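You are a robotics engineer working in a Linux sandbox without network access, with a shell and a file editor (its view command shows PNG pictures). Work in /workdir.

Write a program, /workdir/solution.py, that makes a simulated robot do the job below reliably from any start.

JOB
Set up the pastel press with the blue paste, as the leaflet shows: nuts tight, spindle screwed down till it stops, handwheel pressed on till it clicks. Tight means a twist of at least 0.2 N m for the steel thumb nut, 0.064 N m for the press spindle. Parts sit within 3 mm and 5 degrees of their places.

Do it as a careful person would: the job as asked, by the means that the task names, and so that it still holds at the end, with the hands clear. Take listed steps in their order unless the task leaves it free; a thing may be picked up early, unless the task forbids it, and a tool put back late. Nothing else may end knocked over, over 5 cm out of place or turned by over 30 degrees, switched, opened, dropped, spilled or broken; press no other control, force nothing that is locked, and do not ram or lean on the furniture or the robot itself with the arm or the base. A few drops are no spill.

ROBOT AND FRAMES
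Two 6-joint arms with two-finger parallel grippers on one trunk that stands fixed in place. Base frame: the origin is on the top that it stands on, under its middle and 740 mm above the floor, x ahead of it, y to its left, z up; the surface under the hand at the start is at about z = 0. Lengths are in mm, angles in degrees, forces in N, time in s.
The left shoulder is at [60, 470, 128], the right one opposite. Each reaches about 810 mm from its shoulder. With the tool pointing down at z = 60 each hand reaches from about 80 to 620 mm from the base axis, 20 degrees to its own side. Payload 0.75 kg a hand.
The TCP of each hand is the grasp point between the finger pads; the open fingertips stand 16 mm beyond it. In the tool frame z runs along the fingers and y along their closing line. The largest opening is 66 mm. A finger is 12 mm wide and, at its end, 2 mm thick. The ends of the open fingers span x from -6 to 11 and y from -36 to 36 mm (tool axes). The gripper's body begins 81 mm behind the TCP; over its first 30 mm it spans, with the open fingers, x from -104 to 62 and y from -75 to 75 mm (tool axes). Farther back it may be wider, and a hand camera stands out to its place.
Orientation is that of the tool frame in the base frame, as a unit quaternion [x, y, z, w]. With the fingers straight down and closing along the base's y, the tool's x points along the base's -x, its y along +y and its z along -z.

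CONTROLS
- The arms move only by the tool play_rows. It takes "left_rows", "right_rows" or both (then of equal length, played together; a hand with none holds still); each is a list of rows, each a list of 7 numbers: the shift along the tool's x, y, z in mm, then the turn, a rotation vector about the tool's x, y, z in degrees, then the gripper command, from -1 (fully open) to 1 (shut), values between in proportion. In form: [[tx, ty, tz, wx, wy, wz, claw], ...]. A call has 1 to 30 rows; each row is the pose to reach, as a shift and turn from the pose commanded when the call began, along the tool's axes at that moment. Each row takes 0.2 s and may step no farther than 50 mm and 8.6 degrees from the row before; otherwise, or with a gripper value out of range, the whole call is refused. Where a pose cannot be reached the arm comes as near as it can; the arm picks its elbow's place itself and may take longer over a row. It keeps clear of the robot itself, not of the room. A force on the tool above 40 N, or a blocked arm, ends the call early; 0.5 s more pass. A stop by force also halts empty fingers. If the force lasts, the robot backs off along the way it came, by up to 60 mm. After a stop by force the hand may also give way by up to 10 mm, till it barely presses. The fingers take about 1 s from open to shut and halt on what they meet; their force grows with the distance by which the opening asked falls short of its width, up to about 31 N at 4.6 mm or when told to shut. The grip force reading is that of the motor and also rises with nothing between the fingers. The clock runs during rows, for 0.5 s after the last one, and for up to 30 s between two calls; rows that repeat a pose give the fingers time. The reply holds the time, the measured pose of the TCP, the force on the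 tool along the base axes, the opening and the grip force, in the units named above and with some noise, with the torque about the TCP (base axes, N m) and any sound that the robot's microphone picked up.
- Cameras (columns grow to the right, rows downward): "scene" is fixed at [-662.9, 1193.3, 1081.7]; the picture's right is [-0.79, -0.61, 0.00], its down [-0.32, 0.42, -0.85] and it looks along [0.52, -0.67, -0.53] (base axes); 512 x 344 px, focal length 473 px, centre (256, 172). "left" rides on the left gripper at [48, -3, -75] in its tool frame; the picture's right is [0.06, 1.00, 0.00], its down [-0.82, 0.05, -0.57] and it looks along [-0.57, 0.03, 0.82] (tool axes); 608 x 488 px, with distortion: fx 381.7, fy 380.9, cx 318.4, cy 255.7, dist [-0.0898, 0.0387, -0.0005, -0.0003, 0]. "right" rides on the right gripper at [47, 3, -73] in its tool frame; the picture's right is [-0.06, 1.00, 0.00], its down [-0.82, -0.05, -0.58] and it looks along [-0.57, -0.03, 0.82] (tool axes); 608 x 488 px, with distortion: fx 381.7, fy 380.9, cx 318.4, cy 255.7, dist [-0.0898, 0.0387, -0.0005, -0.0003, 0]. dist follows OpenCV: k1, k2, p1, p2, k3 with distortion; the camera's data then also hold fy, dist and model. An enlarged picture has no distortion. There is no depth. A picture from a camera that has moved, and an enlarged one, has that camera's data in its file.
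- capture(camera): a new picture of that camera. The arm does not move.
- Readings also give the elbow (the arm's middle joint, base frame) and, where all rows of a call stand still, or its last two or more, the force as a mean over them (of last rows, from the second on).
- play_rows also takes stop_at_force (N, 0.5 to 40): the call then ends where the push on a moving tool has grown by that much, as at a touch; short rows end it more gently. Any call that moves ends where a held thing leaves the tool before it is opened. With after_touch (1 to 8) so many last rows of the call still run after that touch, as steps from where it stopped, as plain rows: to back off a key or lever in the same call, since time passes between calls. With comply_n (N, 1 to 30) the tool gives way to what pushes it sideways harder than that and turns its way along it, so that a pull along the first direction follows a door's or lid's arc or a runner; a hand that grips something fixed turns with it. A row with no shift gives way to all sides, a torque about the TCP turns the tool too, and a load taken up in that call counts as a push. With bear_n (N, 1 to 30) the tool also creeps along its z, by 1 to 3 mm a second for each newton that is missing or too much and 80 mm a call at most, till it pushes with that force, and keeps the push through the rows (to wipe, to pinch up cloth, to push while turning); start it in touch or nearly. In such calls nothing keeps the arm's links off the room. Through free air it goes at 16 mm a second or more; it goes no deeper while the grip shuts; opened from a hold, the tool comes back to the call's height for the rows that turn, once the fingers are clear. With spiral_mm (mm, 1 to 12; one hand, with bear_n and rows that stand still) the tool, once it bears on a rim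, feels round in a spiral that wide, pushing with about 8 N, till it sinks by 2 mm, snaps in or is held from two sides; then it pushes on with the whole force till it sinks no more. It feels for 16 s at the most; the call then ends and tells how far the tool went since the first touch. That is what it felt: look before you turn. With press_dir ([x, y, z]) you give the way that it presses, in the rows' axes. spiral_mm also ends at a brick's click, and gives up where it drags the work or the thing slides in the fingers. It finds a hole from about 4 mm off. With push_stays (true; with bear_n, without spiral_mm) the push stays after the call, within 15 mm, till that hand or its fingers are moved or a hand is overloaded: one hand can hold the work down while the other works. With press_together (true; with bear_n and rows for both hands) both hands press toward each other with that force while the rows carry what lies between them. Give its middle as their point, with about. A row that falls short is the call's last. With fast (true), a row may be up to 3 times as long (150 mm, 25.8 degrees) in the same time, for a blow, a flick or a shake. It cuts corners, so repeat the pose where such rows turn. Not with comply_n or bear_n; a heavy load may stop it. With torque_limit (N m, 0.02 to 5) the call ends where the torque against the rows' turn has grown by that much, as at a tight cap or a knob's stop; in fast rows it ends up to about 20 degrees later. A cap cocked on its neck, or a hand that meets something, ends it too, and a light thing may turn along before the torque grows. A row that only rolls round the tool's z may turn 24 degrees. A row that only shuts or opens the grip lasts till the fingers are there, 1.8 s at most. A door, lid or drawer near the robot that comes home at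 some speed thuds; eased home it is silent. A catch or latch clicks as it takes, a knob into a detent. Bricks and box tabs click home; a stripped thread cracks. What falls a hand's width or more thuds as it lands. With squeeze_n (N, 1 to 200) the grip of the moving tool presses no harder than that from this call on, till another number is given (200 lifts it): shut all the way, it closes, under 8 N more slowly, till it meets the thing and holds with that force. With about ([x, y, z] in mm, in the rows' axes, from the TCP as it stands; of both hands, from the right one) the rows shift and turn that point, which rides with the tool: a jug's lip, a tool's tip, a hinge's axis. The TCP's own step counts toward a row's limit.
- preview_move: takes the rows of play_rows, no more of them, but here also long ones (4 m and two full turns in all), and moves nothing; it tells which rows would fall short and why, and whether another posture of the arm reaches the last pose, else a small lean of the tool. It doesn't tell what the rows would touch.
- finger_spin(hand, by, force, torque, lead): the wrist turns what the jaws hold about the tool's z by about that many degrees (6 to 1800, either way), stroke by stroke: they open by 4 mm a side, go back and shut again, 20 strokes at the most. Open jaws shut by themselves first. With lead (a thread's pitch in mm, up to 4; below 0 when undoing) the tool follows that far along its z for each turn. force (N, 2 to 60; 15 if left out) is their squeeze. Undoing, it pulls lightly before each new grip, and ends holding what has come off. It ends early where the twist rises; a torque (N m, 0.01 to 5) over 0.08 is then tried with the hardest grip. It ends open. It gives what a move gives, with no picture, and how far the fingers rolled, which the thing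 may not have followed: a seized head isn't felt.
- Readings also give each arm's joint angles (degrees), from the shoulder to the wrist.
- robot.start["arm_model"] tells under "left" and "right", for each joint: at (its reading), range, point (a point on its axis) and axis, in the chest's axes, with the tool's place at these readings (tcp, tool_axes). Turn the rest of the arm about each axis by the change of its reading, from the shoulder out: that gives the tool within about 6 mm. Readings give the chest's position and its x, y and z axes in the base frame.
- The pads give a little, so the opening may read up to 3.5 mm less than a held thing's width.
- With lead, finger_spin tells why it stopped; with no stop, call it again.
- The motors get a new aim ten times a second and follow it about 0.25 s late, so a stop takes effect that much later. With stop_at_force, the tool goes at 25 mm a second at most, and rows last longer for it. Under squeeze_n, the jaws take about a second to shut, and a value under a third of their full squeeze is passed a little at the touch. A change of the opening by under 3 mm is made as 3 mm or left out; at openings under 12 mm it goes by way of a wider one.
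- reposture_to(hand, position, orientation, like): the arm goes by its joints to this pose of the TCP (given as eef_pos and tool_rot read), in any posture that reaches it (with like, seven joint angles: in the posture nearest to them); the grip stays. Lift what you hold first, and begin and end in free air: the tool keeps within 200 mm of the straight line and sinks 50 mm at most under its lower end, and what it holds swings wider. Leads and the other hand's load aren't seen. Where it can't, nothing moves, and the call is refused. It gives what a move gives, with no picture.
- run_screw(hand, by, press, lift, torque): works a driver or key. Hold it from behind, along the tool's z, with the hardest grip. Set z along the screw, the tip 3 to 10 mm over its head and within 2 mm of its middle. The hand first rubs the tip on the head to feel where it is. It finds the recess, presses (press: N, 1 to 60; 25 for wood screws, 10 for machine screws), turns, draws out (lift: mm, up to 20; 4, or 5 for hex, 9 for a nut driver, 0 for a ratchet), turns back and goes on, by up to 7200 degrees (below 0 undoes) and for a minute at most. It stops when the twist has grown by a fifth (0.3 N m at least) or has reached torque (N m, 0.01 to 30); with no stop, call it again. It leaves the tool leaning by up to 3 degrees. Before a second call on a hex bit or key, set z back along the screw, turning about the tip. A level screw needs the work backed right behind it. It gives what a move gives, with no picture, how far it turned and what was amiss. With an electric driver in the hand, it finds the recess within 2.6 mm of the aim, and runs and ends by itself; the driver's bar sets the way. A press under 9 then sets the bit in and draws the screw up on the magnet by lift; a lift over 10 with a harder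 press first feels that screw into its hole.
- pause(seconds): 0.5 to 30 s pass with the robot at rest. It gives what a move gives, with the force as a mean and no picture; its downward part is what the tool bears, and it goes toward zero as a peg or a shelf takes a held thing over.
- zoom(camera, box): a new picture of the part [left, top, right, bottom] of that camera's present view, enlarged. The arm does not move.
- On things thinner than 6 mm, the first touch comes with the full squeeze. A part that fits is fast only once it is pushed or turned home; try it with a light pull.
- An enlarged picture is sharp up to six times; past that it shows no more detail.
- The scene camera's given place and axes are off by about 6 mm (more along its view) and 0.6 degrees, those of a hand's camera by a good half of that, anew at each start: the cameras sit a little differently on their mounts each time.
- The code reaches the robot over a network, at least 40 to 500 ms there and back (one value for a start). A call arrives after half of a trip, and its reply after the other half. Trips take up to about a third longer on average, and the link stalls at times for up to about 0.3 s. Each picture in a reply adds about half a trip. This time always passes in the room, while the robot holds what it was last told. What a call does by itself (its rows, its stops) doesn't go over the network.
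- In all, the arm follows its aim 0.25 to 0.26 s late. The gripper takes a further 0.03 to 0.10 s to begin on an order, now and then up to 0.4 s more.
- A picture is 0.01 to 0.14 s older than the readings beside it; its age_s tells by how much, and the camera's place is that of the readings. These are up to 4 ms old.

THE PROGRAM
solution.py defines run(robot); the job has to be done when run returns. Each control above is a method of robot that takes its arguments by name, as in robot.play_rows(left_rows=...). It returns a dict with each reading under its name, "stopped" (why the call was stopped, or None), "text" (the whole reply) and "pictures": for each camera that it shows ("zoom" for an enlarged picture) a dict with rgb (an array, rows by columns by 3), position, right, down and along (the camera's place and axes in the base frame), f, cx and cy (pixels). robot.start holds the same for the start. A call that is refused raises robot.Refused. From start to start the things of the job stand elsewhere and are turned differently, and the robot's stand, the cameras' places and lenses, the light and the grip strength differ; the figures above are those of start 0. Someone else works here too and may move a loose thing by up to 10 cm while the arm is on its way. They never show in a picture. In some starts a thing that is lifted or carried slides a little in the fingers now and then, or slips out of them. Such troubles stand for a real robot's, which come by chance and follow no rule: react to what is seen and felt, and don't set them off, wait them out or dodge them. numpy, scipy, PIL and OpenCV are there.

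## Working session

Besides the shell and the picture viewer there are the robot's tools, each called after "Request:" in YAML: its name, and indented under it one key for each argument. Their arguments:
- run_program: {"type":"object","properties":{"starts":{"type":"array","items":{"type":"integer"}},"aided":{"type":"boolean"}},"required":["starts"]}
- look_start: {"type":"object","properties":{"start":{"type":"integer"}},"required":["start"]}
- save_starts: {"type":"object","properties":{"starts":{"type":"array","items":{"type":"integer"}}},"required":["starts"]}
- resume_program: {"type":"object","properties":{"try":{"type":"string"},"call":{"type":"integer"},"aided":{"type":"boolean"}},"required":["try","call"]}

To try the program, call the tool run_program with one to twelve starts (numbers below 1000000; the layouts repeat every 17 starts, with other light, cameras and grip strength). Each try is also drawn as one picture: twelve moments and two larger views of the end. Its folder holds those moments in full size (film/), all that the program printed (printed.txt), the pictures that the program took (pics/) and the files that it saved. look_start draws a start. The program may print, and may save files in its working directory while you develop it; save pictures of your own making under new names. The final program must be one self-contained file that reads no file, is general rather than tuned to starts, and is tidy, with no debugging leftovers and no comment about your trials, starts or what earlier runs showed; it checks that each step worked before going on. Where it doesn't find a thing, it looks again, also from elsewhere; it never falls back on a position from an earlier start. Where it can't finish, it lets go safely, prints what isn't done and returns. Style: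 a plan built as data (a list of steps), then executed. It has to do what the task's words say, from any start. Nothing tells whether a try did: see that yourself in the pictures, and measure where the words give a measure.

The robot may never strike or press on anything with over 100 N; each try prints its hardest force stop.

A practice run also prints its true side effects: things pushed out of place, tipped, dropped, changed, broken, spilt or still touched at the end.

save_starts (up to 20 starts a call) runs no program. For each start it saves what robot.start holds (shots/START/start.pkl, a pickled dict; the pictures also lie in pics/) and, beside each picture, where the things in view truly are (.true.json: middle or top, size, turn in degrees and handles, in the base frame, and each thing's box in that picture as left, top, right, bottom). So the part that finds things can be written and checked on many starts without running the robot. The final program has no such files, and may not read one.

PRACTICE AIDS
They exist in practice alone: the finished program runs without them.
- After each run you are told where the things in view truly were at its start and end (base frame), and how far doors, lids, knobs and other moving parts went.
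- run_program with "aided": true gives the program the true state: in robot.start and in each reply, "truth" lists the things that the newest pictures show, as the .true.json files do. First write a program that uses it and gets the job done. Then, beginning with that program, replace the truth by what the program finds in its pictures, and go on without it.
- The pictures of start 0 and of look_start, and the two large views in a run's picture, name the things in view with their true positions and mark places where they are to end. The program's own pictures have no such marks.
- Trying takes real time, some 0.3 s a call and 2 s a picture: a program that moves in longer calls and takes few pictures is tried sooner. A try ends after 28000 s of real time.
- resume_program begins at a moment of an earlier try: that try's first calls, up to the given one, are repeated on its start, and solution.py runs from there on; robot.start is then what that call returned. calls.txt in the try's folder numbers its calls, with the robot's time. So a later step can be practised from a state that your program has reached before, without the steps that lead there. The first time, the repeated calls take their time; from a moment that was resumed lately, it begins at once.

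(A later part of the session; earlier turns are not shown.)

```bash
cd /workdir && cat src/60_eyes.py
```

```text
# ---------------------------------------------------------------- finding things

DOWN = pose(np.diag([-1.0, 1.0, -1.0]))
SURVEY = [*(vec(waist, 12, 55, 0, 78, 160) for waist in (38, 56, 74)),
          *(vec(waist, -12, 82, 0, 80, 160) for waist in (96, 76, 57, 38, 19, -4))]
TABLE, TABLE_BACK, CELL = ((-130, 720), (-680, 620)), ((330, 660), (-400, 780)), 2.5


def own_side(arm, joints):
    """A posture of the right arm, mirrored for the left one."""
    return joints * arm.signs


def face_filter(face, yaw):
    """A filter that answers 1 where a face is all of its colour and what lies round it is not."""
    reach = np.ceil((np.hypot(face.x, face.y) + face.radius + 12) / CELL)
    x, y = np.mgrid[-reach:reach + 1, -reach:reach + 1] * CELL
    local = abs(np.dstack([x, y]) @ turn(0, 0, yaw)[:2, :2]) - (face.x, face.y)
    outside = norm(np.maximum(local, 0), axis=-1) + np.minimum(local.max(-1), 0) - face.radius
    outside = np.maximum(outside, face.hole - np.hypot(x, y))
    within, around = outside <= 0, (outside > 1.5) & (outside < 10)
    return (within / within.sum() - around / around.sum()).astype(np.float32)


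def likely_places(kinds, views, window):
    """For each kind, the places on the table whose colours suit it, best first, each with the filter's answer."""
    xs, ys = (low + CELL * np.arange(4 * int((high - low) / CELL / 4)) for low, high in window)
    sums = {kind: np.zeros((2, len(xs), len(ys)), np.float32) for kind in kinds}
    for view in views:
        for kind in sums:
            sums[kind] += view.from_above(FACES[kind].colour, xs, ys, FACES[kind].height)
    places = {kind: [] for kind in sums}
    for kind, (coloured, weight) in sums.items():
        face, shares = FACES[kind], coloured / (weight + 0.02)
        yaws = [0] if face.radius else range(0, 90 if face.x == face.y else 180, 6)
        if face.colour == 'table':
            yaws, shares = np.arange(-30, 31, 1.5), ramp(shares, 0.7, 0.3)
        answers = np.array([cv2.filter2D(shares, -1, face_filter(face, yaw), borderType=cv2.BORDER_REPLICATE)
                            for yaw in yaws])
        best = answers.max(0)
        while len(places[kind]) < 20 and best.max() > 0.25:
            i, j = np.unravel_index(best.argmax(), best.shape)
            places[kind].append((standing(kind, xs[i], ys[j], yaws[answers[:, i, j].argmax()]), best[i, j]))
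            cv2.circle(best, (int(j), int(i)), int((20 + 0.3 * max(face.x, face.y)) / CELL), 0, -1)
    return places


class Eyes:
    """Looks with the hands' cameras, and keeps the room and the calibration up to date."""

    def __init__(self, arms, room):
        self.arms, self.room = arms, room
        self.calibration = Calibration(arm.model for arm in arms)
        self.last_seen = {}
        self.chance = np.random.default_rng(0)

    @property
    def press(self):
        return self.calibration.things[0]

    def look(self, arm):
        view = arm.look()
        if arm.held:
            arm.held.pose = view.tool @ arm.hold
        view.robot = [thing for thing in self.room.obstacles(arm) if thing.kind == 'arm']
        return view

    def look_from(self, arm, joints, margin=28.0):
        self.room.travel(arm, joints, margin)
        return self.look(arm)

    def blockers(self, view, but=None):
        """All that may hide something in a view, as solids with their pose in the camera's frame."""
        back = inv(view.camera)
        things = [thing for thing in self.room.things + view.robot if thing is not but and thing.kind != 'unseen']
        return [(view.fingers, inv(view.model.mount))] + [(thing.solids, back @ thing.pose) for thing in things]

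    def measure(self, view, thing):
        """Fit a thing's outline where the view should show it."""
        return view.align(thing.solids, *self.calibration.expect(view, thing), self.blockers(view, thing))

    def sight(self, view, thing, least=0.6):
        """Measure a thing and learn from that. Tells whether it was there."""
        fit = self.measure(view, thing)
        log('sight', thing.kind, fit.score, fit.count, untwist(pose(thing.pose[:3, :3]) @ inv(thing.pose) @ view.camera @ fit.pose @ pose(thing.pose[:3, :3].T)))  #D
        show(view, thing.solids, fit.pose)  #D
        if fit.score >= least and fit.count >= 25:
            self.calibration.add(view, thing, fit)
            return True
        return False

    def sight_fingers(self, view):
        """Learn how the camera sits on the hand. Tells whether the fingers were made out."""
        guess, doubt = self.calibration.expect(view, None)
        fit = max((view.align(view.fingers, shift(0, 0, depth) @ guess, doubt, []) for depth in range(-16, 17, 2)),
                  key=lambda fit: fit.score)
        if fit.score > 0.9:
            self.calibration.add(view, None, fit)
        return fit.score > 0.9

    def sight_held(self, view, arm):
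        """Measure how a part lies in the fingers; it may have slid or swung between them."""
        def guess(slip, swing, spread):
            hold = shift(*PAD + (0, 0, slip)) @ turn(0, swing, 0) @ shift(*-PAD) @ arm.hold
            effect = in_own_axes(hold) @ frame_effect(shift(*PAD), hold[:3, 3]) * spread
            return inv(arm.model.mount) @ hold, effect @ effect.T

        for widest in (6, 48):
            guesses = [guess(slip, swing, (2, 0.4, 2, 0.4, 3, 0.4))
                       for slip in (0, 4, 8) for swing in range(-widest, widest + 1, 6)]
            fit = view.best_fit(arm.held.solids, [guess(0, 0, (0.8, 0.4, 0.8, 0.3, 0.3, 0.3))] + guesses,
                                self.blockers(view)[:1])
            log('held', arm.held.kind, fit.score, fit.count, untwist(shift(*-PAD) @ arm.model.mount @ fit.pose @ inv(arm.hold) @ shift(*PAD)))  #D
            show(view, arm.held.solids, fit.pose)  #D
            if fit.score > (0.62 if widest < 10 else 0.5):
                arm.hold = arm.model.mount @ fit.pose
                return
        raise Trouble(f'it cannot be seen how the {arm.held.kind} is held')

    def shown(self, view, thing):
        """How many points of a thing's outline a view takes in."""
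        return len(view.outline(thing.solids, inv(view.camera) @ thing.pose, self.blockers(view, thing))[0])

    def locate(self, thing, others):
        """Views from several sides that show a thing near its supposed pose or one of the others, each with its fit."""
        view = self.look(min(self.arms, key=lambda arm: norm(arm.tool[:3, 3] - thing.at)))
        narrow, wide = (np.diag((vec(*spread) * (1, 1, 1, 1, 1, not thing.is_round)) ** 2)
                        for spread in ((1.5, 1.5, 1.5, 1, 1, 2), (3, 3, 3, 5, 5, 4)))
        for attempt in range(4):
            if attempt:
                view = self.look_at(apply(thing.pose, thing.solids[0].bounds()[0]), 150 + 40 * attempt,
                                    lambda arm, joints: self.shown(view.imagined(arm.model, joints), thing) / 2) or view
            back = inv(view.camera)
            guesses = [(back @ thing.pose, narrow)] + [(back @ place, wide) for place in others]
            fit = view.best_fit(thing.solids, guesses, self.blockers(view, thing))
            blur = np.sqrt(np.linalg.inv(fit.weight + np.eye(6) / 2).diagonal()[:3].max())
            log('locate', thing.kind, fit.score, fit.count, blur, untwist(inv(thing.pose) @ view.camera @ fit.pose)); show(view, thing.solids, fit.pose); log(None, thing, self.press)  #D
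            if fit.score > 0.55 and fit.count >= 25 and blur < 1.2:
                yield view, fit

    def judge(self, thing, views):
        """How well a supposed thing fits the views that show it best; it is moved to where they put it."""
        def shown(view):
            middle = apply(inv(view.camera) @ thing.pose, thing.solids[0].bounds()[:1])
            return self.shown(view, thing) if view.sees(middle, []).all() else 0

        nearest = sorted(views, key=lambda view: norm(view.camera[:3, 3] - thing.at))[:16]
        doubt = vec(2.5, 2.5, 0.4, 0.1, 0.1, 0 if thing.is_round else 3)
        scores, moves = [], []
        for view in sorted(nearest, key=shown)[-4:]:
            guess = inv(view.camera) @ thing.pose
            fit = view.align(thing.solids, guess, np.diag(doubt ** 2), self.blockers(view, thing))
            if fit.count >= 20:
                scores.append(fit.score)
                moves.append(untwist(inv(guess) @ fit.pose))
        if not scores:
            return 0.0
        move = np.median(moves, 0)
        thing.pose = thing.pose @ twist(move * (doubt > 0.5))
        return np.mean(scores * ramp(norm((moves - move)[:, :2], axis=1), 6, 2))

    def find(self, kinds, views, window=TABLE):
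        """Look through the views for things of these kinds; those that are found are added to the room."""
        rated = []
        for kind, places in likely_places(kinds, views, window).items():
            places = [(thing, answer) for thing, answer in places if self.room.has_space_for(thing)]
            rated += [(self.judge(thing, views), answer, thing)
                      for thing, answer in places[:3 + kinds.count(kind)] if answer > 0.5 * places[0][1]]
        wanted, found = list(kinds), []
        log('rated', [(t.kind, round(float(sc), 2), round(float(an), 2), t.at[:2].round().tolist()) for sc, an, t in rated])  #D
        for score, answer, thing in sorted(rated, key=lambda entry: -entry[0] - entry[1]):
            if thing.kind in wanted and score > 0.52 and self.room.has_space_for(thing):
                wanted.remove(thing.kind)
                found.append(thing)
                self.room.things.append(thing)
        return found

    def viewpoints(self, arm, target, distance):
        """Postures from which the camera sees a point clear of the fingers."""
        eye = arm.model.mount[:3, 3] + distance * turn(0, -17, 0)[:3, 2]
        outward = shift(*target) @ turn(0, 0, heading(target - SHOULDERS[arm.side]))
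        joints = arm.model.joints_for([outward @ turn(side, -lean, 0) @ turn(0, 0, roll) @ DOWN @ shift(*-eye)
                                       for lean in (0, 20, 40, 55) for side in (-20, 0, 20)
                                       for roll in range(-150, 151, 30)])
        return joints[joint_room(joints) > 3]

    def spot_press(self, view):
        """Fit the press to a view without trusting the camera's pose."""
        count, labels, stats, _ = cv2.connectedComponentsWithStats((view.colours['green'] > 0.5).astype(np.uint8))
        fits, doubt = [], np.diag(vec(14, 14, 10, 2.5, 2.5, 2.5) ** 2)
        for label in 1 + np.argsort(-stats[1:, cv2.CC_STAT_AREA])[:2]:
            ground = view.on_level(np.argwhere(labels == label)[::5, ::-1], 25)
            (x, y), sides, _ = cv2.minAreaRect(ground[:, :2].astype(np.float32))
            if 110 < min(sides) and max(sides) < 290:
                fits += [view.align(SHAPES['press'], inv(view.camera) @ flat(x, y, yaw) @ shift(20, 0, 0), doubt,
                                    self.blockers(view)[:1]) for yaw in range(-15, 16, 5)]
        fit = max(fits, key=lambda fit: fit.score, default=None)
        if fit is None or fit.score < 0.72 or fit.count < 100:
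            return False
        if not self.calibration.things:
            seen = view.camera @ fit.pose
            self.calibration.include(Thing('press', flat(*seen[:2, 3], heading(seen[:, 0])), 'fixed'), spread=300)
            self.room.things.append(self.press)
        self.calibration.add(view, self.press, fit)
        return True

    def calibrate(self, arm):
        """Look at the press from those postures that tell most about the arm's errors."""
        options = np.vstack([self.viewpoints(arm, apply(self.press.pose, (-10, 0, 60)), d) for d in (290, 350)])
        options = options[self.room.clearance(arm, options, OPEN_HAND) > 38]
        views = []
        for _ in range(6):
            def worth(joints):
                effect = self.calibration.predict(arm.model, joints, self.press)[1] / Calibration.SCATTER[:, None]
                news = np.linalg.slogdet(np.eye(6) + effect @ self.calibration.covariance @ effect.T)[1]
                return news / (25 + swing_rows(here, joints))
            here = arm.joints
            views.append(self.look_from(arm, max(options, key=worth), 35))
            if not self.sight(views[-1], self.press):
                self.spot_press(views[-1])
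        return views

    def survey(self, kinds):
        """Look over the whole table with both hands, and calibrate them on the way."""
        unseen = Thing('unseen', np.eye(4), 'fixed', [Block(-200, 900, -900, 900, 0, 185),
                                                      Block(430, 900, -250, 900, 0, 268), Block(700, 900, -900, 900, 0, 900)])
        self.room.things.append(unseen)
        self.room.travel(self.arms[1], REST, 35)
        all_views = []
        for arm in self.arms:
            views = [self.look_from(arm, own_side(arm, joints), 35) for joints in SURVEY]
            any(self.sight_fingers(view) for view in views)
            for view in views:
                self.spot_press(view)
            all_views += views + (self.calibrate(arm) if self.calibration.things else [])
            self.room.travel(arm, REST, 35)
        if {s.model for s in self.calibration.sightings if s.thing} != {arm.model for arm in self.arms}:
            raise Trouble('the press was not seen')
        self.room.things.remove(unseen)
        for leaflet, _ in likely_places(['leaflet'], all_views, TABLE_BACK)['leaflet'][:1]:
            self.room.things.append(leaflet)
        self.room.things.append(Thing('wall', self.press.pose, 'fixed', [Block(425, 900, -900, 900, 0, 900)]))
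        self.find(kinds, all_views)

    def move(self, thing, place):
        """Note that a thing has come to another place."""
        self.calibration.forget(thing)
        thing.pose = place

    def lose(self, thing):
        """Note that a thing is no longer where it was."""
        self.calibration.forget(thing)
        self.room.things.remove(thing)
        self.last_seen[thing.kind], thing.state = thing.at * (1, 1, 0), 'lost'

    def look_at(self, spot, distance, worth=lambda arm, joints: 0):
        """A view of a spot, from a posture that is soon reached but not always the same one; None if there is none."""
        for arm in sorted(self.arms, key=lambda arm: norm(spot - SHOULDERS[arm.side]) + 0.3 * norm(spot - arm.tool[:3, 3])):
            options, here = self.viewpoints(arm, spot, distance), arm.joints
            options = options[self.room.clearance(arm, options, OPEN_HAND, self.arms) > 30]
            if len(options):
                costs = [swing_rows(here, joints) + self.chance.uniform(0, 12) - worth(arm, joints) for joints in options]
                self.room.park(but=arm)
                arm.set_jaws(WIDE_OPEN)
                return self.look_from(arm, options[np.argmin(costs + arm.wariness(options))])
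        return None

    def search(self, kind):
        """Look for a thing round where it was last seen, and from there on all over the table."""
        near = self.last_seen.get(kind, self.press.at)
        grid = [vec(x, y, 0) for x in np.arange(TABLE[0][0] + 110, TABLE[0][1], 200)
                for y in np.arange(TABLE[1][0] + 100, TABLE[1][1], 220)]
        views = []
        for spot in [near, near] + sorted(grid, key=lambda spot: norm(spot - near)):
            view = self.look_at(spot, 330)
            views = views[-3:] + [view] * (view is not None)
            if len(views) > 1 and view and self.find([kind], views, np.add.outer(spot[:2], (-240, 240))):
                return
        raise Trouble(f'no {kind} is to be seen')
```

```bash
cd /workdir && cat src/80_work.py
```

```text
# ---------------------------------------------------------------- doing the work

ATTEMPTS = 10
AIMS = ((0, 0), (0, 0), (0, 1.5), (0, -1.5), (1.5, 0), (-1.5, 0), (0, 3), (0, -3))
LAST_TURN, TWIST_PER_DEGREE, TWIST_DOUBT = 120.0, 0.02, 0.09


class Fitter:
    """Carries out the steps of the plan."""

    def __init__(self, robot):
        readings = dict(robot.start)
        self.arms = [Arm(side, robot, readings) for side in ('left', 'right')]
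        self.room = Room(self.arms)
        self.eyes = Eyes(self.arms, self.room)
        self.planner = Planner(self.room)
        self.part, self.setbacks = None, 0

    def carry_out(self, step):
        """Do a step's actions in turn and check each; after trouble, go on from how things are found to stand."""
        self.part = None
        for attempt in range(ATTEMPTS):
            try:
                if attempt:
                    self.back_off(step)
                delivered = self.has_worked(step, 'deliver')
                for action in step.actions[delivered:]:
                    log('ACTION', action, step.kind, self.arms[0].readings['clock'])  #D
                    getattr(self, action)(step)
                    if not self.has_worked(step, action):
                        raise Trouble(f'the {step.kind} does not sit as it should')
                return
            except Trouble as trouble:
                log('TROUBLE', trouble)  #D
                print(f'While trying to {step.title}: {trouble}.')
                self.setbacks += 1
        raise Trouble(f'it was not possible to {step.title}')

    def seat(self, step):
        """Where a step's part is to end."""
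        return pose(self.eyes.press.pose[:3, :3], self.room.all(step.onto)[0].at * (1, 1, 0)) @ step.seat

    def beside(self, place, offset):
        """A pose moved along the press's axes."""
        return shift(*self.eyes.press.pose[:3, :3] @ offset) @ place

    def has_worked(self, step, action):
        """Look whether the part is where an action should have left it, and note where it is."""
        part = self.part
        if part is None or part.state != 'fitted':
            return False
        seat = pose(part.pose[:3, :3], self.seat(step)[:3, 3])
        others = [self.beside(seat, offset) for offset in np.linspace(0, step.entry, 2 + int(norm(step.entry) / 4))]
        last_leg = np.linspace(seat, self.beside(seat, step.release), 40)[:, :3, 3]
        seen, under_way = None, False
        for view, fit in islice(self.eyes.locate(part, others), 2):
            seen = view.camera @ fit.pose
            offset = (seen - seat)[:3, 3]
            angle = tilt(seen) if part.is_round else norm(untwist(inv(seat) @ seen)[3:])
            seated = norm(offset[:2]) < 2.8 and abs(offset[2]) < 2.8 and angle < 4.5
            nearest = last_leg[norm(last_leg - seen[:3, 3], axis=1).argmin()]
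            under_way = len(step.actions) > 1 and norm(nearest - seen[:3, 3]) < 5 and angle < 8
            if under_way and norm(nearest - part.at) > 2:
                self.eyes.move(part, pose(seat[:3, :3], nearest))
            if seated or under_way and action != step.actions[-1]:
                self.eyes.calibration.add(view, part, fit)
                return True
        if seen is None:
            self.eyes.lose(part)
        elif not under_way:
            self.eyes.move(part, seen)
            part.state = 'loose'
        return False

    def back_off(self, step):
        """After trouble: note what has been dropped, and lift the working hand clear."""
        for arm in self.arms:
            if arm.held and not arm.has_load():
                part, arm.held = arm.held, None
                part.pose = arm.tool @ arm.hold
                if part is self.part and norm((part.pose - self.seat(step))[:2, 3]) < 8:
                    self.note_delivery(step, self.seat(step))
                else:
                    self.eyes.lose(part)
            if not arm.held and arm.claw == 1:
                arm.jaws(arm.opening + 10)
            if abs(arm.joints - REST).max() > 8:
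                arm.mishaps = np.vstack([arm.mishaps, arm.joints])
                arm.sweep(np.linspace(arm.joints, arm.model.joints_for(arm.run_up(arm.tool)), 6)[1:])

    def stand_back(self):
        """Put down what is still held, and take the hands clear."""
        for arm in self.arms:
            if arm.held:
                self.put_down(arm, lambda *_: Way(0))
        self.room.park()

    # ---- handling

    def confirm(self, arm, thing):
        """Look at a thing again and learn where just it is."""
        if not self.eyes.sight(self.eyes.look(arm), thing, 0.5):
            if thing.state == 'loose':
                self.eyes.lose(thing)
            raise Trouble(f'the {thing.kind} is not where it was')

    def reach(self, arm, thing, grasp):
        """Bring the open fingers round a thing, looking at it on the way; grasp is the tool's pose in its frame."""
        hold = inv(grasp)
        widest = thing.points[abs(apply(hold, hull(thing.solids))[:, 1]) > grip_width(thing, hold) / 2 - 3]
        above = widest[:, 2].max() - lowest(thing.pose @ grasp, finger_points(0)) + 5
        self.room.park(but=arm)
        arm.set_jaws(approach_opening(thing, hold))
        self.room.travel(arm, arm.model.joints_for(arm.drawn_back(thing.pose @ grasp, 90)))
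        self.confirm(arm, thing)
        arm.come_down_to(raised(thing.pose @ grasp, above))
        self.confirm(arm, thing)
        arm.settle(apply(raised(thing.pose @ grasp, above), PAD), PAD, 1.0)
        if arm.lower((thing.pose @ grasp)[2, 3]) > 3.5:
            raise Trouble(f'the fingers do not get round the {thing.kind}')
        arm.relax()

    def grip(self, move, thing):
        """Take hold of a thing as a move asks. Gives the hold that has come of it."""
        arm, grasp = move.arm, inv(thing.pose) @ move.start @ inv(move.hold)
        log('GRIP', thing.kind, arm.side, 'cost', move.cost, 'lean', 180 - tilt(move.hold), thing.at)  #D
        self.reach(arm, thing, grasp)
        log('reached', apply(inv(arm.tool) @ thing.pose @ grasp, PAD) - PAD)  #D
        arm.close_on(thing, grip_width(thing, move.hold))
        miss = apply(inv(arm.tool) @ thing.pose @ grasp, PAD) - PAD
        log('gripped', miss, arm.opening, arm.reading('finger_force'), arm.reading('force'))  #D
        return shift(*miss * (1, 0, 1)) @ move.hold

    def pick_up(self, move, thing):
        arm, hold = move.arm, self.grip(move, thing)
        self.eyes.calibration.forget(thing)
        arm.held, arm.hold, thing.state, self.setbacks = thing, hold, 'held', 0
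        arm.line(raised(arm.tool, 45), step=10)

    def set_down(self, arm, place):
        """Leave the held thing on the table."""
        thing, tool = arm.held, place @ inv(arm.hold)
        self.room.travel(arm, arm.model.joints_for(arm.run_up(tool, 55)))
        arm.line(raised(tool, 12))
        arm.lower(tool[2, 3] - 1)
        thing.pose, thing.state = shift(*(arm.tool - tool)[:2, 3], 0) @ place, 'loose'
        arm.let_go()
        if tilt(place) > 1 or place[2, 3] > 1:
            self.eyes.lose(thing)

    def put_down(self, arm, finish):
        """Leave the held thing, as it is held, on a spot from which it can be finished."""
        def as_held(there):
            way = there(arm, arm.held, arm.hold)
            return Move(way.cost, arm, end=way.place) if way.cost < np.inf else Move()

        move = self.planner.aside(arm.held, as_held, finish)
        if move.arm is None:
            raise Trouble(f'there is no place to put the {arm.held.kind} down')
        self.set_down(arm, move.end)

    def fetch(self, step):
        """Get hold of a part for a step, so that it can be led to its seat. Gives the arm that holds it."""
        finish = partial(self.planner.on_press, step=step)
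        for arm in self.arms:
            if arm.held and self.setbacks < 3 and finish(arm, arm.held, arm.hold).cost < np.inf:
                return arm
            if arm.held:
                self.put_down(arm, finish)
        for _ in range(4):
            if not self.room.all(step.kind, 'loose'):
                self.eyes.search(step.kind)
            move, thing = min(((self.planner.best_move(thing, holds(step.kind), finish), thing)
                               for thing in self.room.all(step.kind, 'loose')), key=lambda entry: entry[0].cost)
            if move.arm:
                self.pick_up(move, thing)
                return move.arm
            choice = holds(step.kind) if tilt(thing.pose) < 20 else rim_holds(thing)
            move = self.planner.aside(thing, partial(self.planner.best_move, thing, choice), finish)
            if move.arm is None:
                break
            log('RELAY', move.cost, move.end[:3, 3], 'tilt', tilt(thing.pose), '->', tilt(move.end))  #D
            self.pick_up(move, thing)
            self.set_down(move.arm, move.end)
        raise Trouble(f'the {step.kind} is out of reach')

    def hover(self, arm, step, aim):
        """Carry the held part to just above its entry, or as far beside it as aim says. Gives its pose in the seat."""
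        def seat():
            return pose(way.place[:3, :3], self.seat(step)[:3, 3])

        way, above = self.planner.on_press(arm, arm.held, arm.hold, step), np.add(step.entry, (*aim, 4))
        if way.place is None:
            raise Trouble(f'the {step.kind} cannot be fitted as it is held')
        self.room.travel(arm, arm.model.joints_for(arm.run_up(self.beside(seat(), above) @ inv(arm.hold), 42.5)))
        for _ in range(5):
            view, hold = self.eyes.look(arm), arm.hold
            self.eyes.sight_held(view, arm)
            if tilt(inv(hold) @ arm.hold) > 5:
                raise Trouble(f'the {step.kind} has swung in the fingers')
            for thing in dict.fromkeys([self.eyes.press, self.room.all(step.onto)[0]]):
                self.eyes.sight(view, thing)
            goal = self.beside(seat(), above)
            miss = untwist(inv(goal) @ arm.tool @ arm.hold)
            log('hover', miss); log(None, Thing(step.kind, arm.tool @ arm.hold), self.eyes.press)  #D
            if norm(miss[:2]) < 0.9 and -3 < miss[2] < 7 and norm(miss[3:]) < 1.2:
                return seat()
            if norm(miss[:3]) > 7 or norm(miss[3:]) > 0.8:
                arm.come_down_to(goal @ inv(arm.hold))
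            arm.settle(goal[:3, 3], arm.hold[:3, 3], 0.5)
        raise Trouble(f'the {step.kind} cannot be lined up')

    def note_delivery(self, step, seat):
        """Note where the part comes to rest once it is let go: in its seat, unless that takes another action."""
        self.part.pose, self.part.state = self.beside(seat, step.release) if step.actions[1:] else seat, 'fitted'

    # ---- the actions that the plan names

    def deliver(self, step):
        """Bring the step's part to the press and leave it at its release."""
        arm = self.fetch(step)
        self.part = arm.held
        for aim in AIMS:
            seat = self.hover(arm, step, aim)
            release = self.beside(seat, step.release) @ inv(arm.hold)
            if step.entry[:2] != step.release[:2]:
                arm.line(raised(release, step.entry[2] + 3), step=6)
            gap = arm.lower(release[2, 3])
            log('lowered', gap, aim, (arm.tool @ arm.hold - release @ arm.hold)[:3, 3])  #D
            if gap < 3:
                self.note_delivery(step, seat)
                return arm.let_go()
            arm.line(raised(arm.tool, step.entry[2] - step.release[2] - gap + 15), step=5)
        raise Trouble(f'the {step.kind} does not go in')

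    def slide_home(self, step):
        """Take the part by its outer end and slide it along the press's plate, up to its stop."""
        part, forward = self.part, self.eyes.press.pose[:3, 0]
        move = self.planner.best_move(part, holds(step.kind, 44) + holds(step.kind, -44),
                                      partial(self.planner.on_table, place=raised(self.seat(step), 1.5)))
        if move.arm is None:
            raise Trouble(f'the end of the {step.kind} is out of reach')
        arm, hold = move.arm, self.grip(move, part)
        seat = pose(move.end[:3, :3], self.seat(step)[:3, 3])
        arm.line(self.beside(seat, (-3, 0, 0)) @ inv(hold), step=6)
        free = arm.reading('force') @ forward
        for _ in range(6):
            log('   slide', (arm.tool @ hold - seat)[:3, 3], arm.reading('force'))  #D
            if arm.reading('force') @ forward < free - 5 or not arm.glide(2.5 * forward):
                break
        self.eyes.move(part, seat)
        arm.let_go()

    def screw_down(self, step):
        """Turn the part stroke by stroke, the last of its way by small nudges, till its twist says that it is tight."""
        part, thread, stroke = self.part, THREADS[step.kind], self.planner.best_stroke(self.part, step)
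        if stroke.arm is None:
            raise Trouble(f'no hand can turn the {step.kind}')
        log('STROKE', stroke.arm.side, stroke.angle, 180 - tilt(stroke.grasp))  #D
        arm, idle_twists, runs_freely = stroke.arm, [0.03], True
        self.reach(arm, part, stroke.grasp)
        while (left := 360 * (part.at[2] - step.seat[2, 3]) / thread.pitch) > -720:
            start = part.pose
            arm.close_on(part, grip_width(part, inv(stroke.grasp)))
            if runs_freely and left > LAST_TURN + 30:
                runs_freely = self.wind(stroke, thread, min(stroke.angle, left - LAST_TURN), torque_limit=0.3)
                idle_twists += [arm.twist] * runs_freely
            elif self.tighten(stroke, thread, np.median(idle_twists)):
                self.eyes.move(part, raised(part.pose, step.seat[2, 3] - part.at[2]))
                return arm.let_go()
            else:
                runs_freely = True
            self.turn_back(stroke, start)
        raise Trouble(f'the {step.kind} turns without getting tight')

    def wind(self, stroke, thread, angle, **options):
        """Screw the gripped part on by an angle. Tells whether it went all the way."""
        arm, part, start = stroke.arm, self.part, self.part.pose @ stroke.grasp
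        whole = arm.swivel(start, part.at, angle, angle * thread.pitch / 360, **options)
        angle = angle if whole else turned(start, arm.tool)
        log('   wind', angle, arm.twist, arm.opening, arm.reading('force'), apply(arm.tool, PAD) - apply(start, PAD), part.at[2])  #D
        if arm.opening < arm.shut_at - 3:
            raise Trouble(f'the fingers came off the {part.kind}')
        if not whole and 'torque' not in str(arm.readings['stopped']):
            raise Trouble(f'the {arm.side} hand was stopped while turning')
        self.eyes.move(part, screwed(part.pose, part.at, angle, angle * thread.pitch / 360))
        return whole

    def tighten(self, stroke, thread, idle_twist):
        """Nudge the gripped part round for one stroke at most. Tells whether it has got tight beyond doubt."""
        left, twists = stroke.angle, [0.0]
        while left > 3:
            wanted = (thread.tight + TWIST_DOUBT - twists[-1]) / TWIST_PER_DEGREE
            angle = min(max(wanted, 2.5), 5 * len(twists), left)
            self.wind(stroke, thread, angle)
            left, twists = left - angle, twists + [stroke.arm.twist - idle_twist]
            if any(np.mean(twists[-count:]) > thread.tight + TWIST_DOUBT / np.sqrt(count) for count in range(1, 10)):
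                return True
        return False

    def turn_back(self, stroke, start):
        """Open the fingers and bring them to the stroke's start; if they have strayed, by reaching anew."""
        arm, part, end = stroke.arm, self.part, self.part.pose @ stroke.grasp
        stray = apply(arm.tool, PAD) - apply(end, PAD)
        self.eyes.move(part, pose(start[:3, :3], part.at))
        arm.jaws(arm.shut_at + 15)
        if not arm.anchored or norm(stray[:2]) > 3.5 or abs(stray[2]) > 3:
            arm.let_go()
            self.reach(arm, part, stroke.grasp)
        elif not arm.swivel(end, part.at, -turned(start @ stroke.grasp, end), 0):
            raise Trouble(f'the {arm.side} hand was stopped while turning')

    def press_home(self, step):
        """Bear on the middle of the part with the shut fingers till it is heard to click."""
        part, move = self.part, self.planner.best_push(self.part)
        if move.start is None:
            raise Trouble(f'no hand can press on the {step.kind}')
        arm, touch = move.arm, move.start @ inv(move.hold)
        log('PUSH', arm.side, move.cost, 180 - tilt(touch))  #D
        self.room.park(but=arm)
        self.room.travel(arm, arm.model.joints_for(arm.run_up(raised(touch, 8))))
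        arm.jaws(0, squeeze_n=200)
        arm.come_down_to(raised(touch, 6))
        arm.settle(apply(raised(touch, 6), FINGERTIP), FINGERTIP, 1.0)
        for _ in range(16):
            if arm.clicks or norm(arm.reading('force')) > 36 or not arm.glide(-5 * UP):
                break
            log('   push', arm.tool[:3, 3] - touch[:3, 3], arm.reading('force'))  #D
        arm.line(arm.run_up(touch), step=6)
        arm.jaws(WIDE_OPEN)
        if not any(arm.clicks for arm in self.arms):
            raise Trouble(f'the {step.kind} did not click')
        self.eyes.move(part, raised(part.pose, step.seat[2, 3] - part.at[2]))


def run(robot):
    fitter, to_do = Fitter(robot), list(PLAN)
    try:
        fitter.eyes.survey(['holder'] + [step.kind for step in PLAN])
        while to_do:
            fitter.carry_out(to_do[0])
            print(f'Done: {to_do.pop(0).title}.')
    except Trouble as trouble:
        print(f'Stopped because {trouble}. Not done: {"; ".join(step.title for step in to_do)}.')
        with suppress(Trouble):
            fitter.back_off(to_do[0])
    for _ in range(3):
        with suppress(Trouble):
            return fitter.stand_back()
    print('The hands could not be taken clear.')
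```

```bash
cd /workdir && cat src/30_view.py src/40_calib.py src/55_room.py
```

```text
# ---------------------------------------------------------------- pictures

Fit = namedtuple('Fit', 'pose weight slope score count')


def ramp(value, low, high):
    return np.clip((value - low) / (high - low), 0, 1)


def sample(image, pixels, border=cv2.BORDER_REPLICATE):
    pixels = pixels.astype(np.float32)
    return cv2.remap(image, pixels[..., 0], pixels[..., 1], cv2.INTER_LINEAR, borderMode=border)


class View:
    """A picture from a hand camera, with the posture in which it was taken."""

    def __init__(self, picture, model, joints, opening):
        self.rgb, self.model, self.joints = picture['rgb'], model, joints
        self.focal = vec(picture['f'], picture.get('fy', picture['f']))
        self.centre = vec(picture['cx'], picture['cy']) - 0.5
        self.lens = np.array(picture.get('dist', np.zeros(5)), float)
        self.fingers = [Finger(opening, 1), Finger(opening, -1)]
        self.robot = []

    @property
    def smooth(self):
        return cv2.GaussianBlur(self.rgb.astype(np.float32), (0, 0), 0.7)

    @property
    @lru_cache(maxsize=6)
    def lab(self):
        return cv2.cvtColor(self.smooth / 255, cv2.COLOR_RGB2Lab)

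    @property
    @lru_cache(maxsize=2)
    def colours(self):
        """Maps from 0 to 1 of where the picture has each named colour, judged against the table's own."""
        return colour_maps(self.smooth, self.open_pixels())

    @property
    def tool(self):
        return self.model.tool(self.joints)

    @property
    def camera(self):
        return self.tool @ self.model.mount

    def imagined(self, model, joints):
        """What the lens would take in from another posture."""
        other = copy(self)
        other.model, other.joints, other.robot = model, joints, []
        other.fingers = [Finger(WIDE_OPEN, 1), Finger(WIDE_OPEN, -1)]
        return other

    def project(self, points):
        xy = points[..., :2] / np.maximum(points[..., 2:], 1.0)
        r2 = np.minimum((xy ** 2).sum(-1, keepdims=True), 2.0)
        x, y = np.clip(xy[..., :1], -2, 2), np.clip(xy[..., 1:], -2, 2)
        k1, k2, p1, p2 = self.lens[:4]
        skew = np.concatenate([2 * p1 * x * y + p2 * (r2 + 2 * x * x), p1 * (r2 + 2 * y * y) + 2 * p2 * x * y], -1)
        return (xy * (1 + k1 * r2 + k2 * r2 * r2) + skew) * self.focal + self.centre

    def rays(self, pixels):
        K = np.array([(self.focal[0], 0, self.centre[0]), (0, self.focal[1], self.centre[1]), (0, 0, 1)])
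        xy = cv2.undistortPoints(np.array(pixels, float).reshape(-1, 1, 2), K, self.lens).reshape(-1, 2)
        return np.c_[xy, np.ones(len(xy))]

    def on_level(self, pixels, height):
        """Where the rays through the pixels meet a level plane."""
        camera = self.camera
        rays = self.rays(pixels) @ camera[:3, :3].T
        return camera[:3, 3] + rays * (height - camera[2, 3]) / np.minimum(rays[:, 2:], -0.05)

    def sees(self, points, blockers):
        """Which points (camera frame) are in the picture and behind none of the (solids, pose) blockers."""
        pixels = self.project(points)
        seen = (points[:, 2] > 20) & (pixels > 4).all(1) & (pixels < np.subtract(self.rgb.shape[1::-1], 5)).all(1)
        for solids, place in blockers:
            back = inv(place)
            local = apply(back, points[seen])
            seen[seen] = ~np.any([solid.hides(local, back[:3, 3] - local) for solid in solids], 0)
        return seen

    def outline(self, solids, place, blockers):
        """The visible edge points of a body at place (camera frame), with their pixels and normals."""
        step = max(0.6, 3.0 * norm(place[:3, 3]) / self.focal[0])
        lines = [line for solid in solids for line in solid.edges(inv(place)[:3, 3], step)]
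        points, tangents = (np.vstack(column) for column in zip(*lines))
        own = [(solids, place)] if solids is not self.fingers else []
        seen = self.sees(apply(place, points), own + blockers)
        points, tangents = points[seen], tangents[seen]
        pixels = self.project(apply(place, points))
        normals = (self.project(apply(place, points + 0.1 * tangents)) - pixels)[:, ::-1] * (1, -1)
        return points, pixels, normals / (norm(normals, axis=1, keepdims=True) + 1e-12)

    def find_edges(self, pixels, normals, reach):
        """For each pixel, the distance along its normal to the likeliest edge, and how distinct that is."""
        steps = np.arange(-reach - 2, reach + 3)
        along = pixels[:, None] + steps[:, None] * normals[:, None]
        sideways = normals[:, None, ::-1] * (1.5, -1.5)
        profile = sum(sample(self.lab, along + k * sideways) for k in (-1, 0, 1)) / 3
        contrast = norm(profile[:, 2:] - profile[:, :-2], axis=-1)
        a, b, c = contrast[:, :-2], contrast[:, 1:-1], contrast[:, 2:]
        peaks = np.where((b >= a) & (b > c), b, 0)
        offsets = steps[2:-2] + np.clip(0.5 * (a - c) / np.minimum(a - 2 * b + c, -1e-6), -0.5, 0.5)
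        best = range(len(peaks)), (np.minimum(peaks, 12) * np.exp(-(offsets / reach) ** 2)).argmax(1)
        return offsets[best], ramp(peaks[best], 1.2, 6.0)

    def best_shift(self, pixels, normals, reach):
        """The shift in the picture, within reach, that lays an outline best on the edges."""
        steps = np.arange(-reach, reach + 0.1, 1.5)
        shifts = np.stack(np.meshgrid(steps, steps), -1).reshape(-1, 2)
        every = max(1, len(pixels) // 120)
        moved, across = pixels[::every] + shifts[:, None], 1.5 * normals[::every]
        contrast = norm(sample(self.lab, moved + across) - sample(self.lab, moved - across), axis=-1)
        return shifts[(np.minimum(contrast, 12).mean(1) * (1 - 0.1 * (shifts ** 2).sum(1) / reach ** 2)).argmax()]

    def edge_effect(self, place, points, normals):
        """How far each edge point moves along its normal (pixels) with a twist of its body."""
        seen = apply(place, points)
        pull = normals * self.focal / seen[:, 2:]
        pull = np.c_[pull, -(pull * seen[:, :2]).sum(1) / seen[:, 2]] @ place[:3, :3]
        return np.c_[pull, np.radians(np.cross(points, pull))]

    def align(self, solids, guess, doubt, blockers):
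        """Fit a body's outline to the picture, from a guess (camera frame) with covariance doubt."""
        firmness = np.linalg.inv(doubt + 1e-6 * np.eye(6))
        place, fit = guess, Fit(guess, np.zeros((6, 6)), np.zeros(6), 0.0, 0)
        points, pixels, normals = self.outline(solids, place, blockers)
        if len(points) < 12:
            return fit
        J = self.edge_effect(place, points, normals)
        spread = np.sqrt(np.percentile((J @ doubt * J).sum(1), 85))
        if spread > 1.5:
            move = normals @ self.best_shift(pixels, normals, min(3 * spread, 45))
            place = place @ twist(np.linalg.solve(J.T @ J * 4 / len(J) + firmness, J.T @ move * 4 / len(J)))
        for reach in [r for r in (12, 9, 6) if r < spread] + [4, 3, 2, 2]:
            points, pixels, normals = self.outline(solids, place, blockers)
            if len(points) < 12:
                break
            offsets, strength = self.find_edges(pixels, normals, reach)
            J, move = self.edge_effect(place, points, normals), np.zeros(6)
            drift = firmness @ untwist(inv(guess) @ place)
            for scale in (0.6, 0.4, 0.3, 0.3):
                weights = strength / (1 + ((offsets - J @ move) / (scale * reach)) ** 2) ** 2 / (0.35 * reach) ** 2
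                weight = J.T * weights @ J
                move = np.linalg.solve(weight + firmness, J.T @ (weights * offsets) - drift)
            place, misses = place @ twist(move), offsets - J @ move
            score = ((abs(misses) < 1.0) & (strength > 0.2)).mean()
            fit = Fit(place, weight, J.T @ (weights * misses), score, len(points))
        return fit

    def best_fit(self, solids, guesses, blockers):
        """Fit from several guesses, each with its doubt; the first is given up only for one that is clearly better."""
        fits = [self.align(solids, guess, doubt, blockers) for guess, doubt in guesses]
        rival = max(fits, key=lambda fit: fit.score * (fit.count >= 25))
        return rival if rival.score > fits[0].score + 0.12 else fits[0]

    def from_above(self, colour, xs, ys, height):
        """A colour map laid on a level grid, and the weight that the view has at each of its cells."""
        coarse = np.meshgrid(xs.reshape(-1, 4).mean(1), ys.reshape(-1, 4).mean(1), height, indexing='ij')
        points = apply(inv(self.camera), np.concatenate(coarse, -1))
        nearness = np.clip(points[..., 2:], 0, 1) * (300 / norm(points, axis=-1, keepdims=True)) ** 3
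        fine = cv2.resize(np.dstack([self.project(points), nearness]).astype(np.float32), (len(ys), len(xs)))
        return [fine[..., 2] * sample(self.colours[name], fine, cv2.BORDER_CONSTANT) for name in (colour, 'room')]

    def open_pixels(self):
        """A map of where the picture shows the room and not the fingers."""
        height, width = self.rgb.shape[:2]
        grid = np.stack(np.meshgrid(np.arange(1.5, width, 4), np.arange(1.5, height, 4)), -1)
        far = apply(self.model.mount, self.rays(grid) * 300)
        hidden = np.any([finger.hides(far, self.model.mount[:3, 3] - far) for finger in self.fingers], 0)
        hidden = cv2.resize(hidden.reshape(grid.shape[:2]).astype(np.uint8), (width, height))
        return 1 - cv2.dilate(hidden, np.ones((7, 7), np.uint8)).astype(np.float32)


def colour_maps(rgb, room):
    logs = np.log(rgb + 4)
    tones = np.stack([logs[..., 0] - logs[..., 1], logs[..., 2] - logs[..., 1], logs[..., 1]], -1)
    some = tones[::4, ::4][room[::4, ::4] > 0]
    table = vec(0.14, -0.29, 5.0)
    for width in (0.16, 0.1, 0.07):
        near = (norm(some[:, :2] - table[:2], axis=1) < width) & (some[:, 2] > 4.0)
        if near.sum() > 100:
            table = np.median(some[near], 0)
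    red, blue, light = np.moveaxis(tones - table.astype(np.float32), -1, 0)
    colourless = ramp(blue, 0.6, 0.5) * ramp(red, -0.25, -0.18)
    plain = colourless * ramp(blue - red, 0.14, 0.24)
    maps = {
        'room': 1.0,
        'table': ramp(np.hypot(red, blue), 0.16, 0.1) * ramp(light, -0.9, -0.7),
        'green': ramp(red, -0.18, -0.25) * ramp(blue, 0.5, 0.4) * ramp(blue, 0.03, 0.1),
        'plain': plain,
        'grey': plain * ramp(light, -0.65, -0.45),
        'black': colourless * ramp(blue - red, 0.03, 0.13) * ramp(light, -0.25, -0.7),
        'blue': ramp(blue, 0.55, 0.75),
        'red': ramp(red, 0.35, 0.5),
        'brass': ramp(blue, -0.35, -0.6) * ramp(red, 0.55, 0.4),
        'wood': ramp(red, 0.04, 0.08) * ramp(red, 0.45, 0.35) * ramp(blue, -0.45, -0.3),
    }
    return {name: (value * room).astype(np.float32) for name, value in maps.items()}


# ---------------------------------------------------------------- calibration

Sighting = namedtuple('Sighting', 'model joints thing pose weight slope')


class Calibration:
    """A joint estimate of both arms' errors and of where the things on the table stand.

    It is the least-squares fit to all sightings; one whose thing is None shows the arm's own fingers.
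    moves holds, for each thing, the x, y and yaw by which it has been moved from where it was first supposed.
    """
    SCATTER = vec(0.2, 0.2, 0.25, 0.04, 0.04, 0.04)

    def __init__(self, models):
        self.models, self.things, self.sightings, self.moves = list(models), [], [], np.zeros(0)
        self.spread = np.tile(ArmModel.SPREAD.ravel(), 2)
        self.covariance = np.diag(self.spread ** 2)

    def include(self, thing, spread=3.0):
        if thing is not None and thing not in self.things:
            self.things.append(thing)
            self.moves, self.spread = np.r_[self.moves, 0, 0, 0], np.r_[self.spread, [spread] * 3]
            self.covariance = block_diag(self.covariance, np.eye(3) * spread ** 2)

    def forget(self, thing):
        """Keep what a thing has told about the arms, but no longer say where it is."""
        if thing in self.things:
            stand_in = Thing(thing.kind, thing.pose)
            self.things[self.things.index(thing)] = stand_in
            self.sightings = [s._replace(thing=stand_in) if s.thing is thing else s for s in self.sightings]

    def predict(self, model, joints, thing):
        """Where the camera should see a thing, and how that changes with each unknown."""
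        tool = model.tool(joints)
        place = tool if thing is None else thing.pose
        effect = np.zeros((6, len(self.spread)))
        first = 30 * self.models.index(model)
        effect[:, first:first + 30] = -model.error_effect(joints, place[:3, 3], thing is None)
        if thing in self.things:
            first = 60 + 3 * self.things.index(thing)
            effect[:, first:first + 3] = np.eye(6)[:, (0, 1, 5)]
        return inv(tool @ model.mount) @ place, in_own_axes(place) @ effect

    def expect(self, view, thing):
        """Where a view should show a thing, with the covariance of that."""
        self.include(thing)
        place, effect = self.predict(view.model, view.joints, thing)
        return place, effect @ self.covariance @ effect.T + np.diag(self.SCATTER ** 2) * 9

    def add(self, view, thing, fit):
        self.include(thing)
        scatter = self.SCATTER * (1 if thing is None or thing.kind == 'press' else vec(2, 2, 6, 100, 100, 5))
        own = in_own_axes(np.eye(4) if thing is None else thing.pose)
        kept = np.eye(6) - fit.weight @ np.linalg.inv(fit.weight + own / scatter ** 2 @ own.T)
        self.sightings.append(Sighting(view.model, view.joints, thing, fit.pose, kept @ fit.weight, kept @ fit.slope))
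        self.solve()

    def solve(self):
        for iteration in range(8):
            normal = np.diag(self.spread ** -2.0)
            pull = -normal @ np.r_[np.ravel([model.errors for model in self.models]), self.moves]
            for s in self.sightings:
                place, effect = self.predict(s.model, s.joints, s.thing)
                miss = untwist(inv(s.pose) @ place)
                belief = 1 / (1 + miss @ s.weight @ miss / 40) if iteration > 1 or s is not self.sightings[-1] else 1
                normal += belief * effect.T @ s.weight @ effect
                pull += belief * effect.T @ (s.slope - s.weight @ miss)
            self.covariance = np.linalg.inv(normal)
            change = self.covariance @ pull
            self.moves += change[60:]
            for model, part in zip(self.models, change[:60].reshape(2, 5, 6)):
                model.errors += part
            for thing, (x, y, yaw) in zip(self.things, change[60:].reshape(-1, 3)):
                thing.pose = shift(*thing.at) @ flat(x, y, yaw) @ pose(thing.pose[:3, :3])
            if iteration > 1 and abs(change).max() < 0.02:
                break


# ---------------------------------------------------------------- keeping clear

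HAND = [Block(-17, 17, -76, 76, -101, -74), Block(-29, 29, -34, 34, -101, -73), Block(-38, 18, -20, 38, -135, -100),
        Block(-114, -60, -23, 23, -140, -96), Block(-60, -38, -14, 14, -125, -100), Block(28, 62, -12, 12, -100, -72),
        Drum(34, -230, -135)]
FOREARM, UPPER_ARM = Block(-26, 26, -38, 38, -20, 320), Block(-25, 85, -50, 50, 0, 325)
HAND_POINTS = hull(HAND)
FAR, TRAVEL_HEIGHT = 40.0, 88.0
REST = vec(0, -25, 95, 0, 105, 0)


def finger_points(opening):
    return hull([Finger(opening, 1), Finger(opening, -1)])


def lowest(frames, cloud):
    """The height of the lowest point of a cloud that rides with a frame, or with each of many."""
    return (frames[..., 2, :3] @ cloud.T).min(-1) + frames[..., 2, 3]


def distances(things, points):
    """For each point, how far it is from the nearest of the things, up to twice FAR."""
    nearest = np.full(len(points), 2 * FAR)
    for thing in things:
        middles, halves, radii = map(np.array, zip(*(solid.bounds() for solid in thing.solids if solid.z1 > solid.z0)))
        reach = halves + radii[:, None] + 2 * FAR
        x, y, z = thing.pose[:3, :3].T @ (points - thing.at).T
        low, high = (middles - reach).min(0), (middles + reach).max(0)
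        near = np.flatnonzero((x > low[0]) & (x < high[0]) & (y > low[1]) & (y < high[1]) & (z < high[2]))
        x, y, z = (abs(axis[near] - middles[:, i, None]) - halves[:, i, None] for i, axis in enumerate((x, y, z)))
        nearest[near] = np.minimum(nearest[near], corner_distance(corner_distance(x, y) - radii[:, None], z).min(0))
    return nearest


def corner_distance(a, b):
    """The distance from a square corner, given how far a point lies outside each of its two faces."""
    return np.sqrt(np.maximum(a, 0) ** 2 + np.maximum(b, 0) ** 2) + np.minimum(np.maximum(a, b), 0)


class Cloud:
    """Points on a moving body, sorted into cells so that only those near something have to be looked at."""

    def __init__(self, points):
        cells, cell_of = np.unique(np.floor(points / 32), axis=0, return_inverse=True)
        self.points, self.middles, self.cell_of = points, cells * 32 + 16, cell_of.ravel()

    def distances(self, things, frames):
        """For each pose of the body, how far it is from the things, up to FAR."""
        middles = self.middles @ frames[:, :3, :3].transpose(0, 2, 1) + frames[:, None, :3, 3]
        rough = distances(things, middles.reshape(-1, 3)).reshape(middles.shape[:2])
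        frame, point = np.nonzero((rough - 28 < np.minimum(rough.min(1, keepdims=True) + 28, FAR))[:, self.cell_of])
        nearest = np.full(len(frames), FAR)
        points = np.einsum('pij,pj->pi', frames[frame, :3, :3], self.points[point]) + frames[frame, :3, 3]
        if len(points):
            np.minimum.at(nearest, frame, distances(things, points))
        return nearest


def hand_with(points):
    """The hand, with the points of its fingers and of what they hold."""
    return Cloud(np.vstack([HAND_POINTS, points]))


FOREARM_CLOUD, OPEN_HAND = Cloud(FOREARM.hull()), hand_with(finger_points(WIDE_OPEN))


class Room:
    """All that is known to stand in the arms' way, and ways round it."""

    def __init__(self, arms):
        self.arms = arms
        footing = [Drum(102, 0, 22), Drum(68, 0, 90), Drum(110, 90, 190), Block(-210, 0, -50, 50, 0, 50)]
        self.things = [Thing('arm base', shift(*at[:2], 0), 'fixed', footing) for at in SHOULDERS.values()]
        self.things += [Thing('mast foot', np.eye(4), 'fixed', [Drum(52, 0, 32), Drum(42, 0, 85)]),
                        Thing('mast', shift(0, 0, 60) @ turn(0, -18, 0), 'fixed', [Drum(28, 0, 600)])]

    def all(self, kind, state=None):
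        return [thing for thing in self.things if thing.kind == kind and state in (None, thing.state)]

    def gap_round(self, thing, ignoring=()):
        """How far a thing stands from all others."""
        others = [other for other in self.things if other.state != 'held' and other not in (thing, *ignoring)]
        return distances(others, thing.points).min()

    def has_space_for(self, thing):
        return self.gap_round(thing) > -4

    def obstacles(self, arm, ignoring=()):
        things = [thing for thing in self.things if thing.state != 'held' and thing not in ignoring]
        for other in self.arms:
            if other not in (arm, *ignoring):
                frames = other.model.frames(other.joints)[0]
                hand = [Block(-114, 62, -76, 76, -230, -72), Block(-28, 28, -62, 62, -72, 17)]
                things += [Thing('arm', frames[link], 'fixed', solids)
                           for link, solids in ((1, [UPPER_ARM]), (2, [FOREARM]), (5, hand))]
        return things

    def clearance(self, arm, path, hand, ignoring=()):
        """For each posture, how far the forearm and the hand are from all things, and the hand's body from the table."""
        frames, things = arm.model.frames(path), self.obstacles(arm, ignoring)
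        return np.min([hand.distances(things, frames[:, 5]), FOREARM_CLOUD.distances(things, frames[:, 2]),
                       lowest(frames[:, 5], HAND_POINTS)], 0)

    def route(self, arm, goal, margin):
        """Postures through which an arm can swing to a goal, keeping the margin wherever its two ends allow."""
        points = finger_points(max(arm.opening, (1 - arm.claw) * WIDE_OPEN / 2))
        hand = hand_with(np.vstack([points, apply(arm.hold, hull(arm.held.solids))]) if arm.held else points)
        floor = TRAVEL_HEIGHT - margin

        def room_at(postures):
            tools = arm.model.frames(postures)[:, 5]
            return tools[:, :3, 3], np.c_[self.clearance(arm, postures, hand), lowest(tools, hand.points) - floor]

        def shortfall(postures):
            places, room = room_at(postures)
            wanted = (end_room + 0.2 * norm(places[:, None] - end_places, axis=2, keepdims=True)).min(1)
            return np.maximum(np.minimum(wanted, margin) - 1 - room, 0).max(1)

        ends = np.array([arm.joints, goal])
        end_places, end_room = room_at(ends)
        stops = waypoints(arm, ends)
        stops = np.vstack([ends, stops[shortfall(stops) < 4]])
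        places = link_frames(stops)[:, 5, :3, 3]
        costs = 3 + norm(places[:, None] - places, axis=2) / 40 + norm(stops[:, None] - stops, axis=2) / 30
        known = np.zeros(costs.shape, bool)
        while True:
            lengths, previous = dijkstra(costs * np.where(known, 1, 1 + known.sum() / 40), indices=1,
                                         return_predecessors=True)
            if np.isinf(lengths[0]) or known.sum() > 800:
                raise Trouble(f'there is no clear way for the {arm.side} arm')
            path = [0]
            while path[-1] != 1:
                path.append(previous[path[-1]])
            legs = [leg for leg in zip(path, path[1:]) if not known[leg]]
            if not legs:
                log('route', path, known.sum() // 2, sum(costs[leg] for leg in zip(path, path[1:])), places[path, 2] + 128, end_room[:, 0])  #D
                return stops[path]
            for a, b in legs:
                lack = shortfall(np.linspace(stops[a], stops[b], 3 + int(swing_rows(stops[a], stops[b]) * 2.5))).max()
                costs[a, b] = costs[b, a] = costs[a, b] + (2 * lack if lack < min(12, end_room[:, 0].min() + 3) else np.inf)
                known[a, b] = known[b, a] = True

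    def travel(self, arm, goal, margin=28.0):
        """Swing an arm to a posture, round all that is in the way; more gently with a load."""
        stops = self.route(arm, goal, margin)
        path = [start + share * (end - start) for start, end in zip(stops, stops[1:])
                for share in eased(int(swing_rows(start, end) * (1.4 if arm.held else 1) + 3))]
        if not arm.sweep(np.array(path + [goal])):
            raise Trouble(f'the {arm.side} arm was stopped on its way')

    def park(self, but=None):
        for arm in self.arms:
            if arm is not but and abs(arm.joints - REST).max() > 8:
                self.travel(arm, REST)


def waypoints(arm, ends):
    """Postures with the tool beside and above where it is at the two ends of a route, and some high up."""
    sideways = [np.zeros(3)] + [turn(0, 0, yaw)[:3, 0] * far for yaw in range(0, 360, 45) for far in (80, 170)]
    shifts = np.array([shift(*offset + height * UP) for offset in sideways for height in (10, 50, 110, 180, 270)])
    high = [vec(waist, -15, 85, 0, 105, roll) for waist in np.linspace(*ends[:, 0], 3)
            for roll in np.clip(np.linspace(*ends[:, 5], 3), -140, 140)]
    stops = np.vstack([arm.model.joints_for(shifts @ arm.model.tool(end)) for end in ends] + high)
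    return stops[joint_room(stops) > 1]


def swing_rows(start, end):
    """How many rows at full speed a swing between two postures takes."""
    tools = link_frames(np.linspace(start, end, 5))[:, 5]
    cosines = ((tools[1:, :3, :3] * tools[:-1, :3, :3]).sum((1, 2)) - 1) / 2
    angle = np.degrees(np.arccos(min(cosines.min() + 1e-9, 1)))
    return max(norm(np.diff(tools[:, :3, 3], axis=0), axis=1).max() / 11, angle / 1.95, abs(end - start)[1] / 2.8)
```

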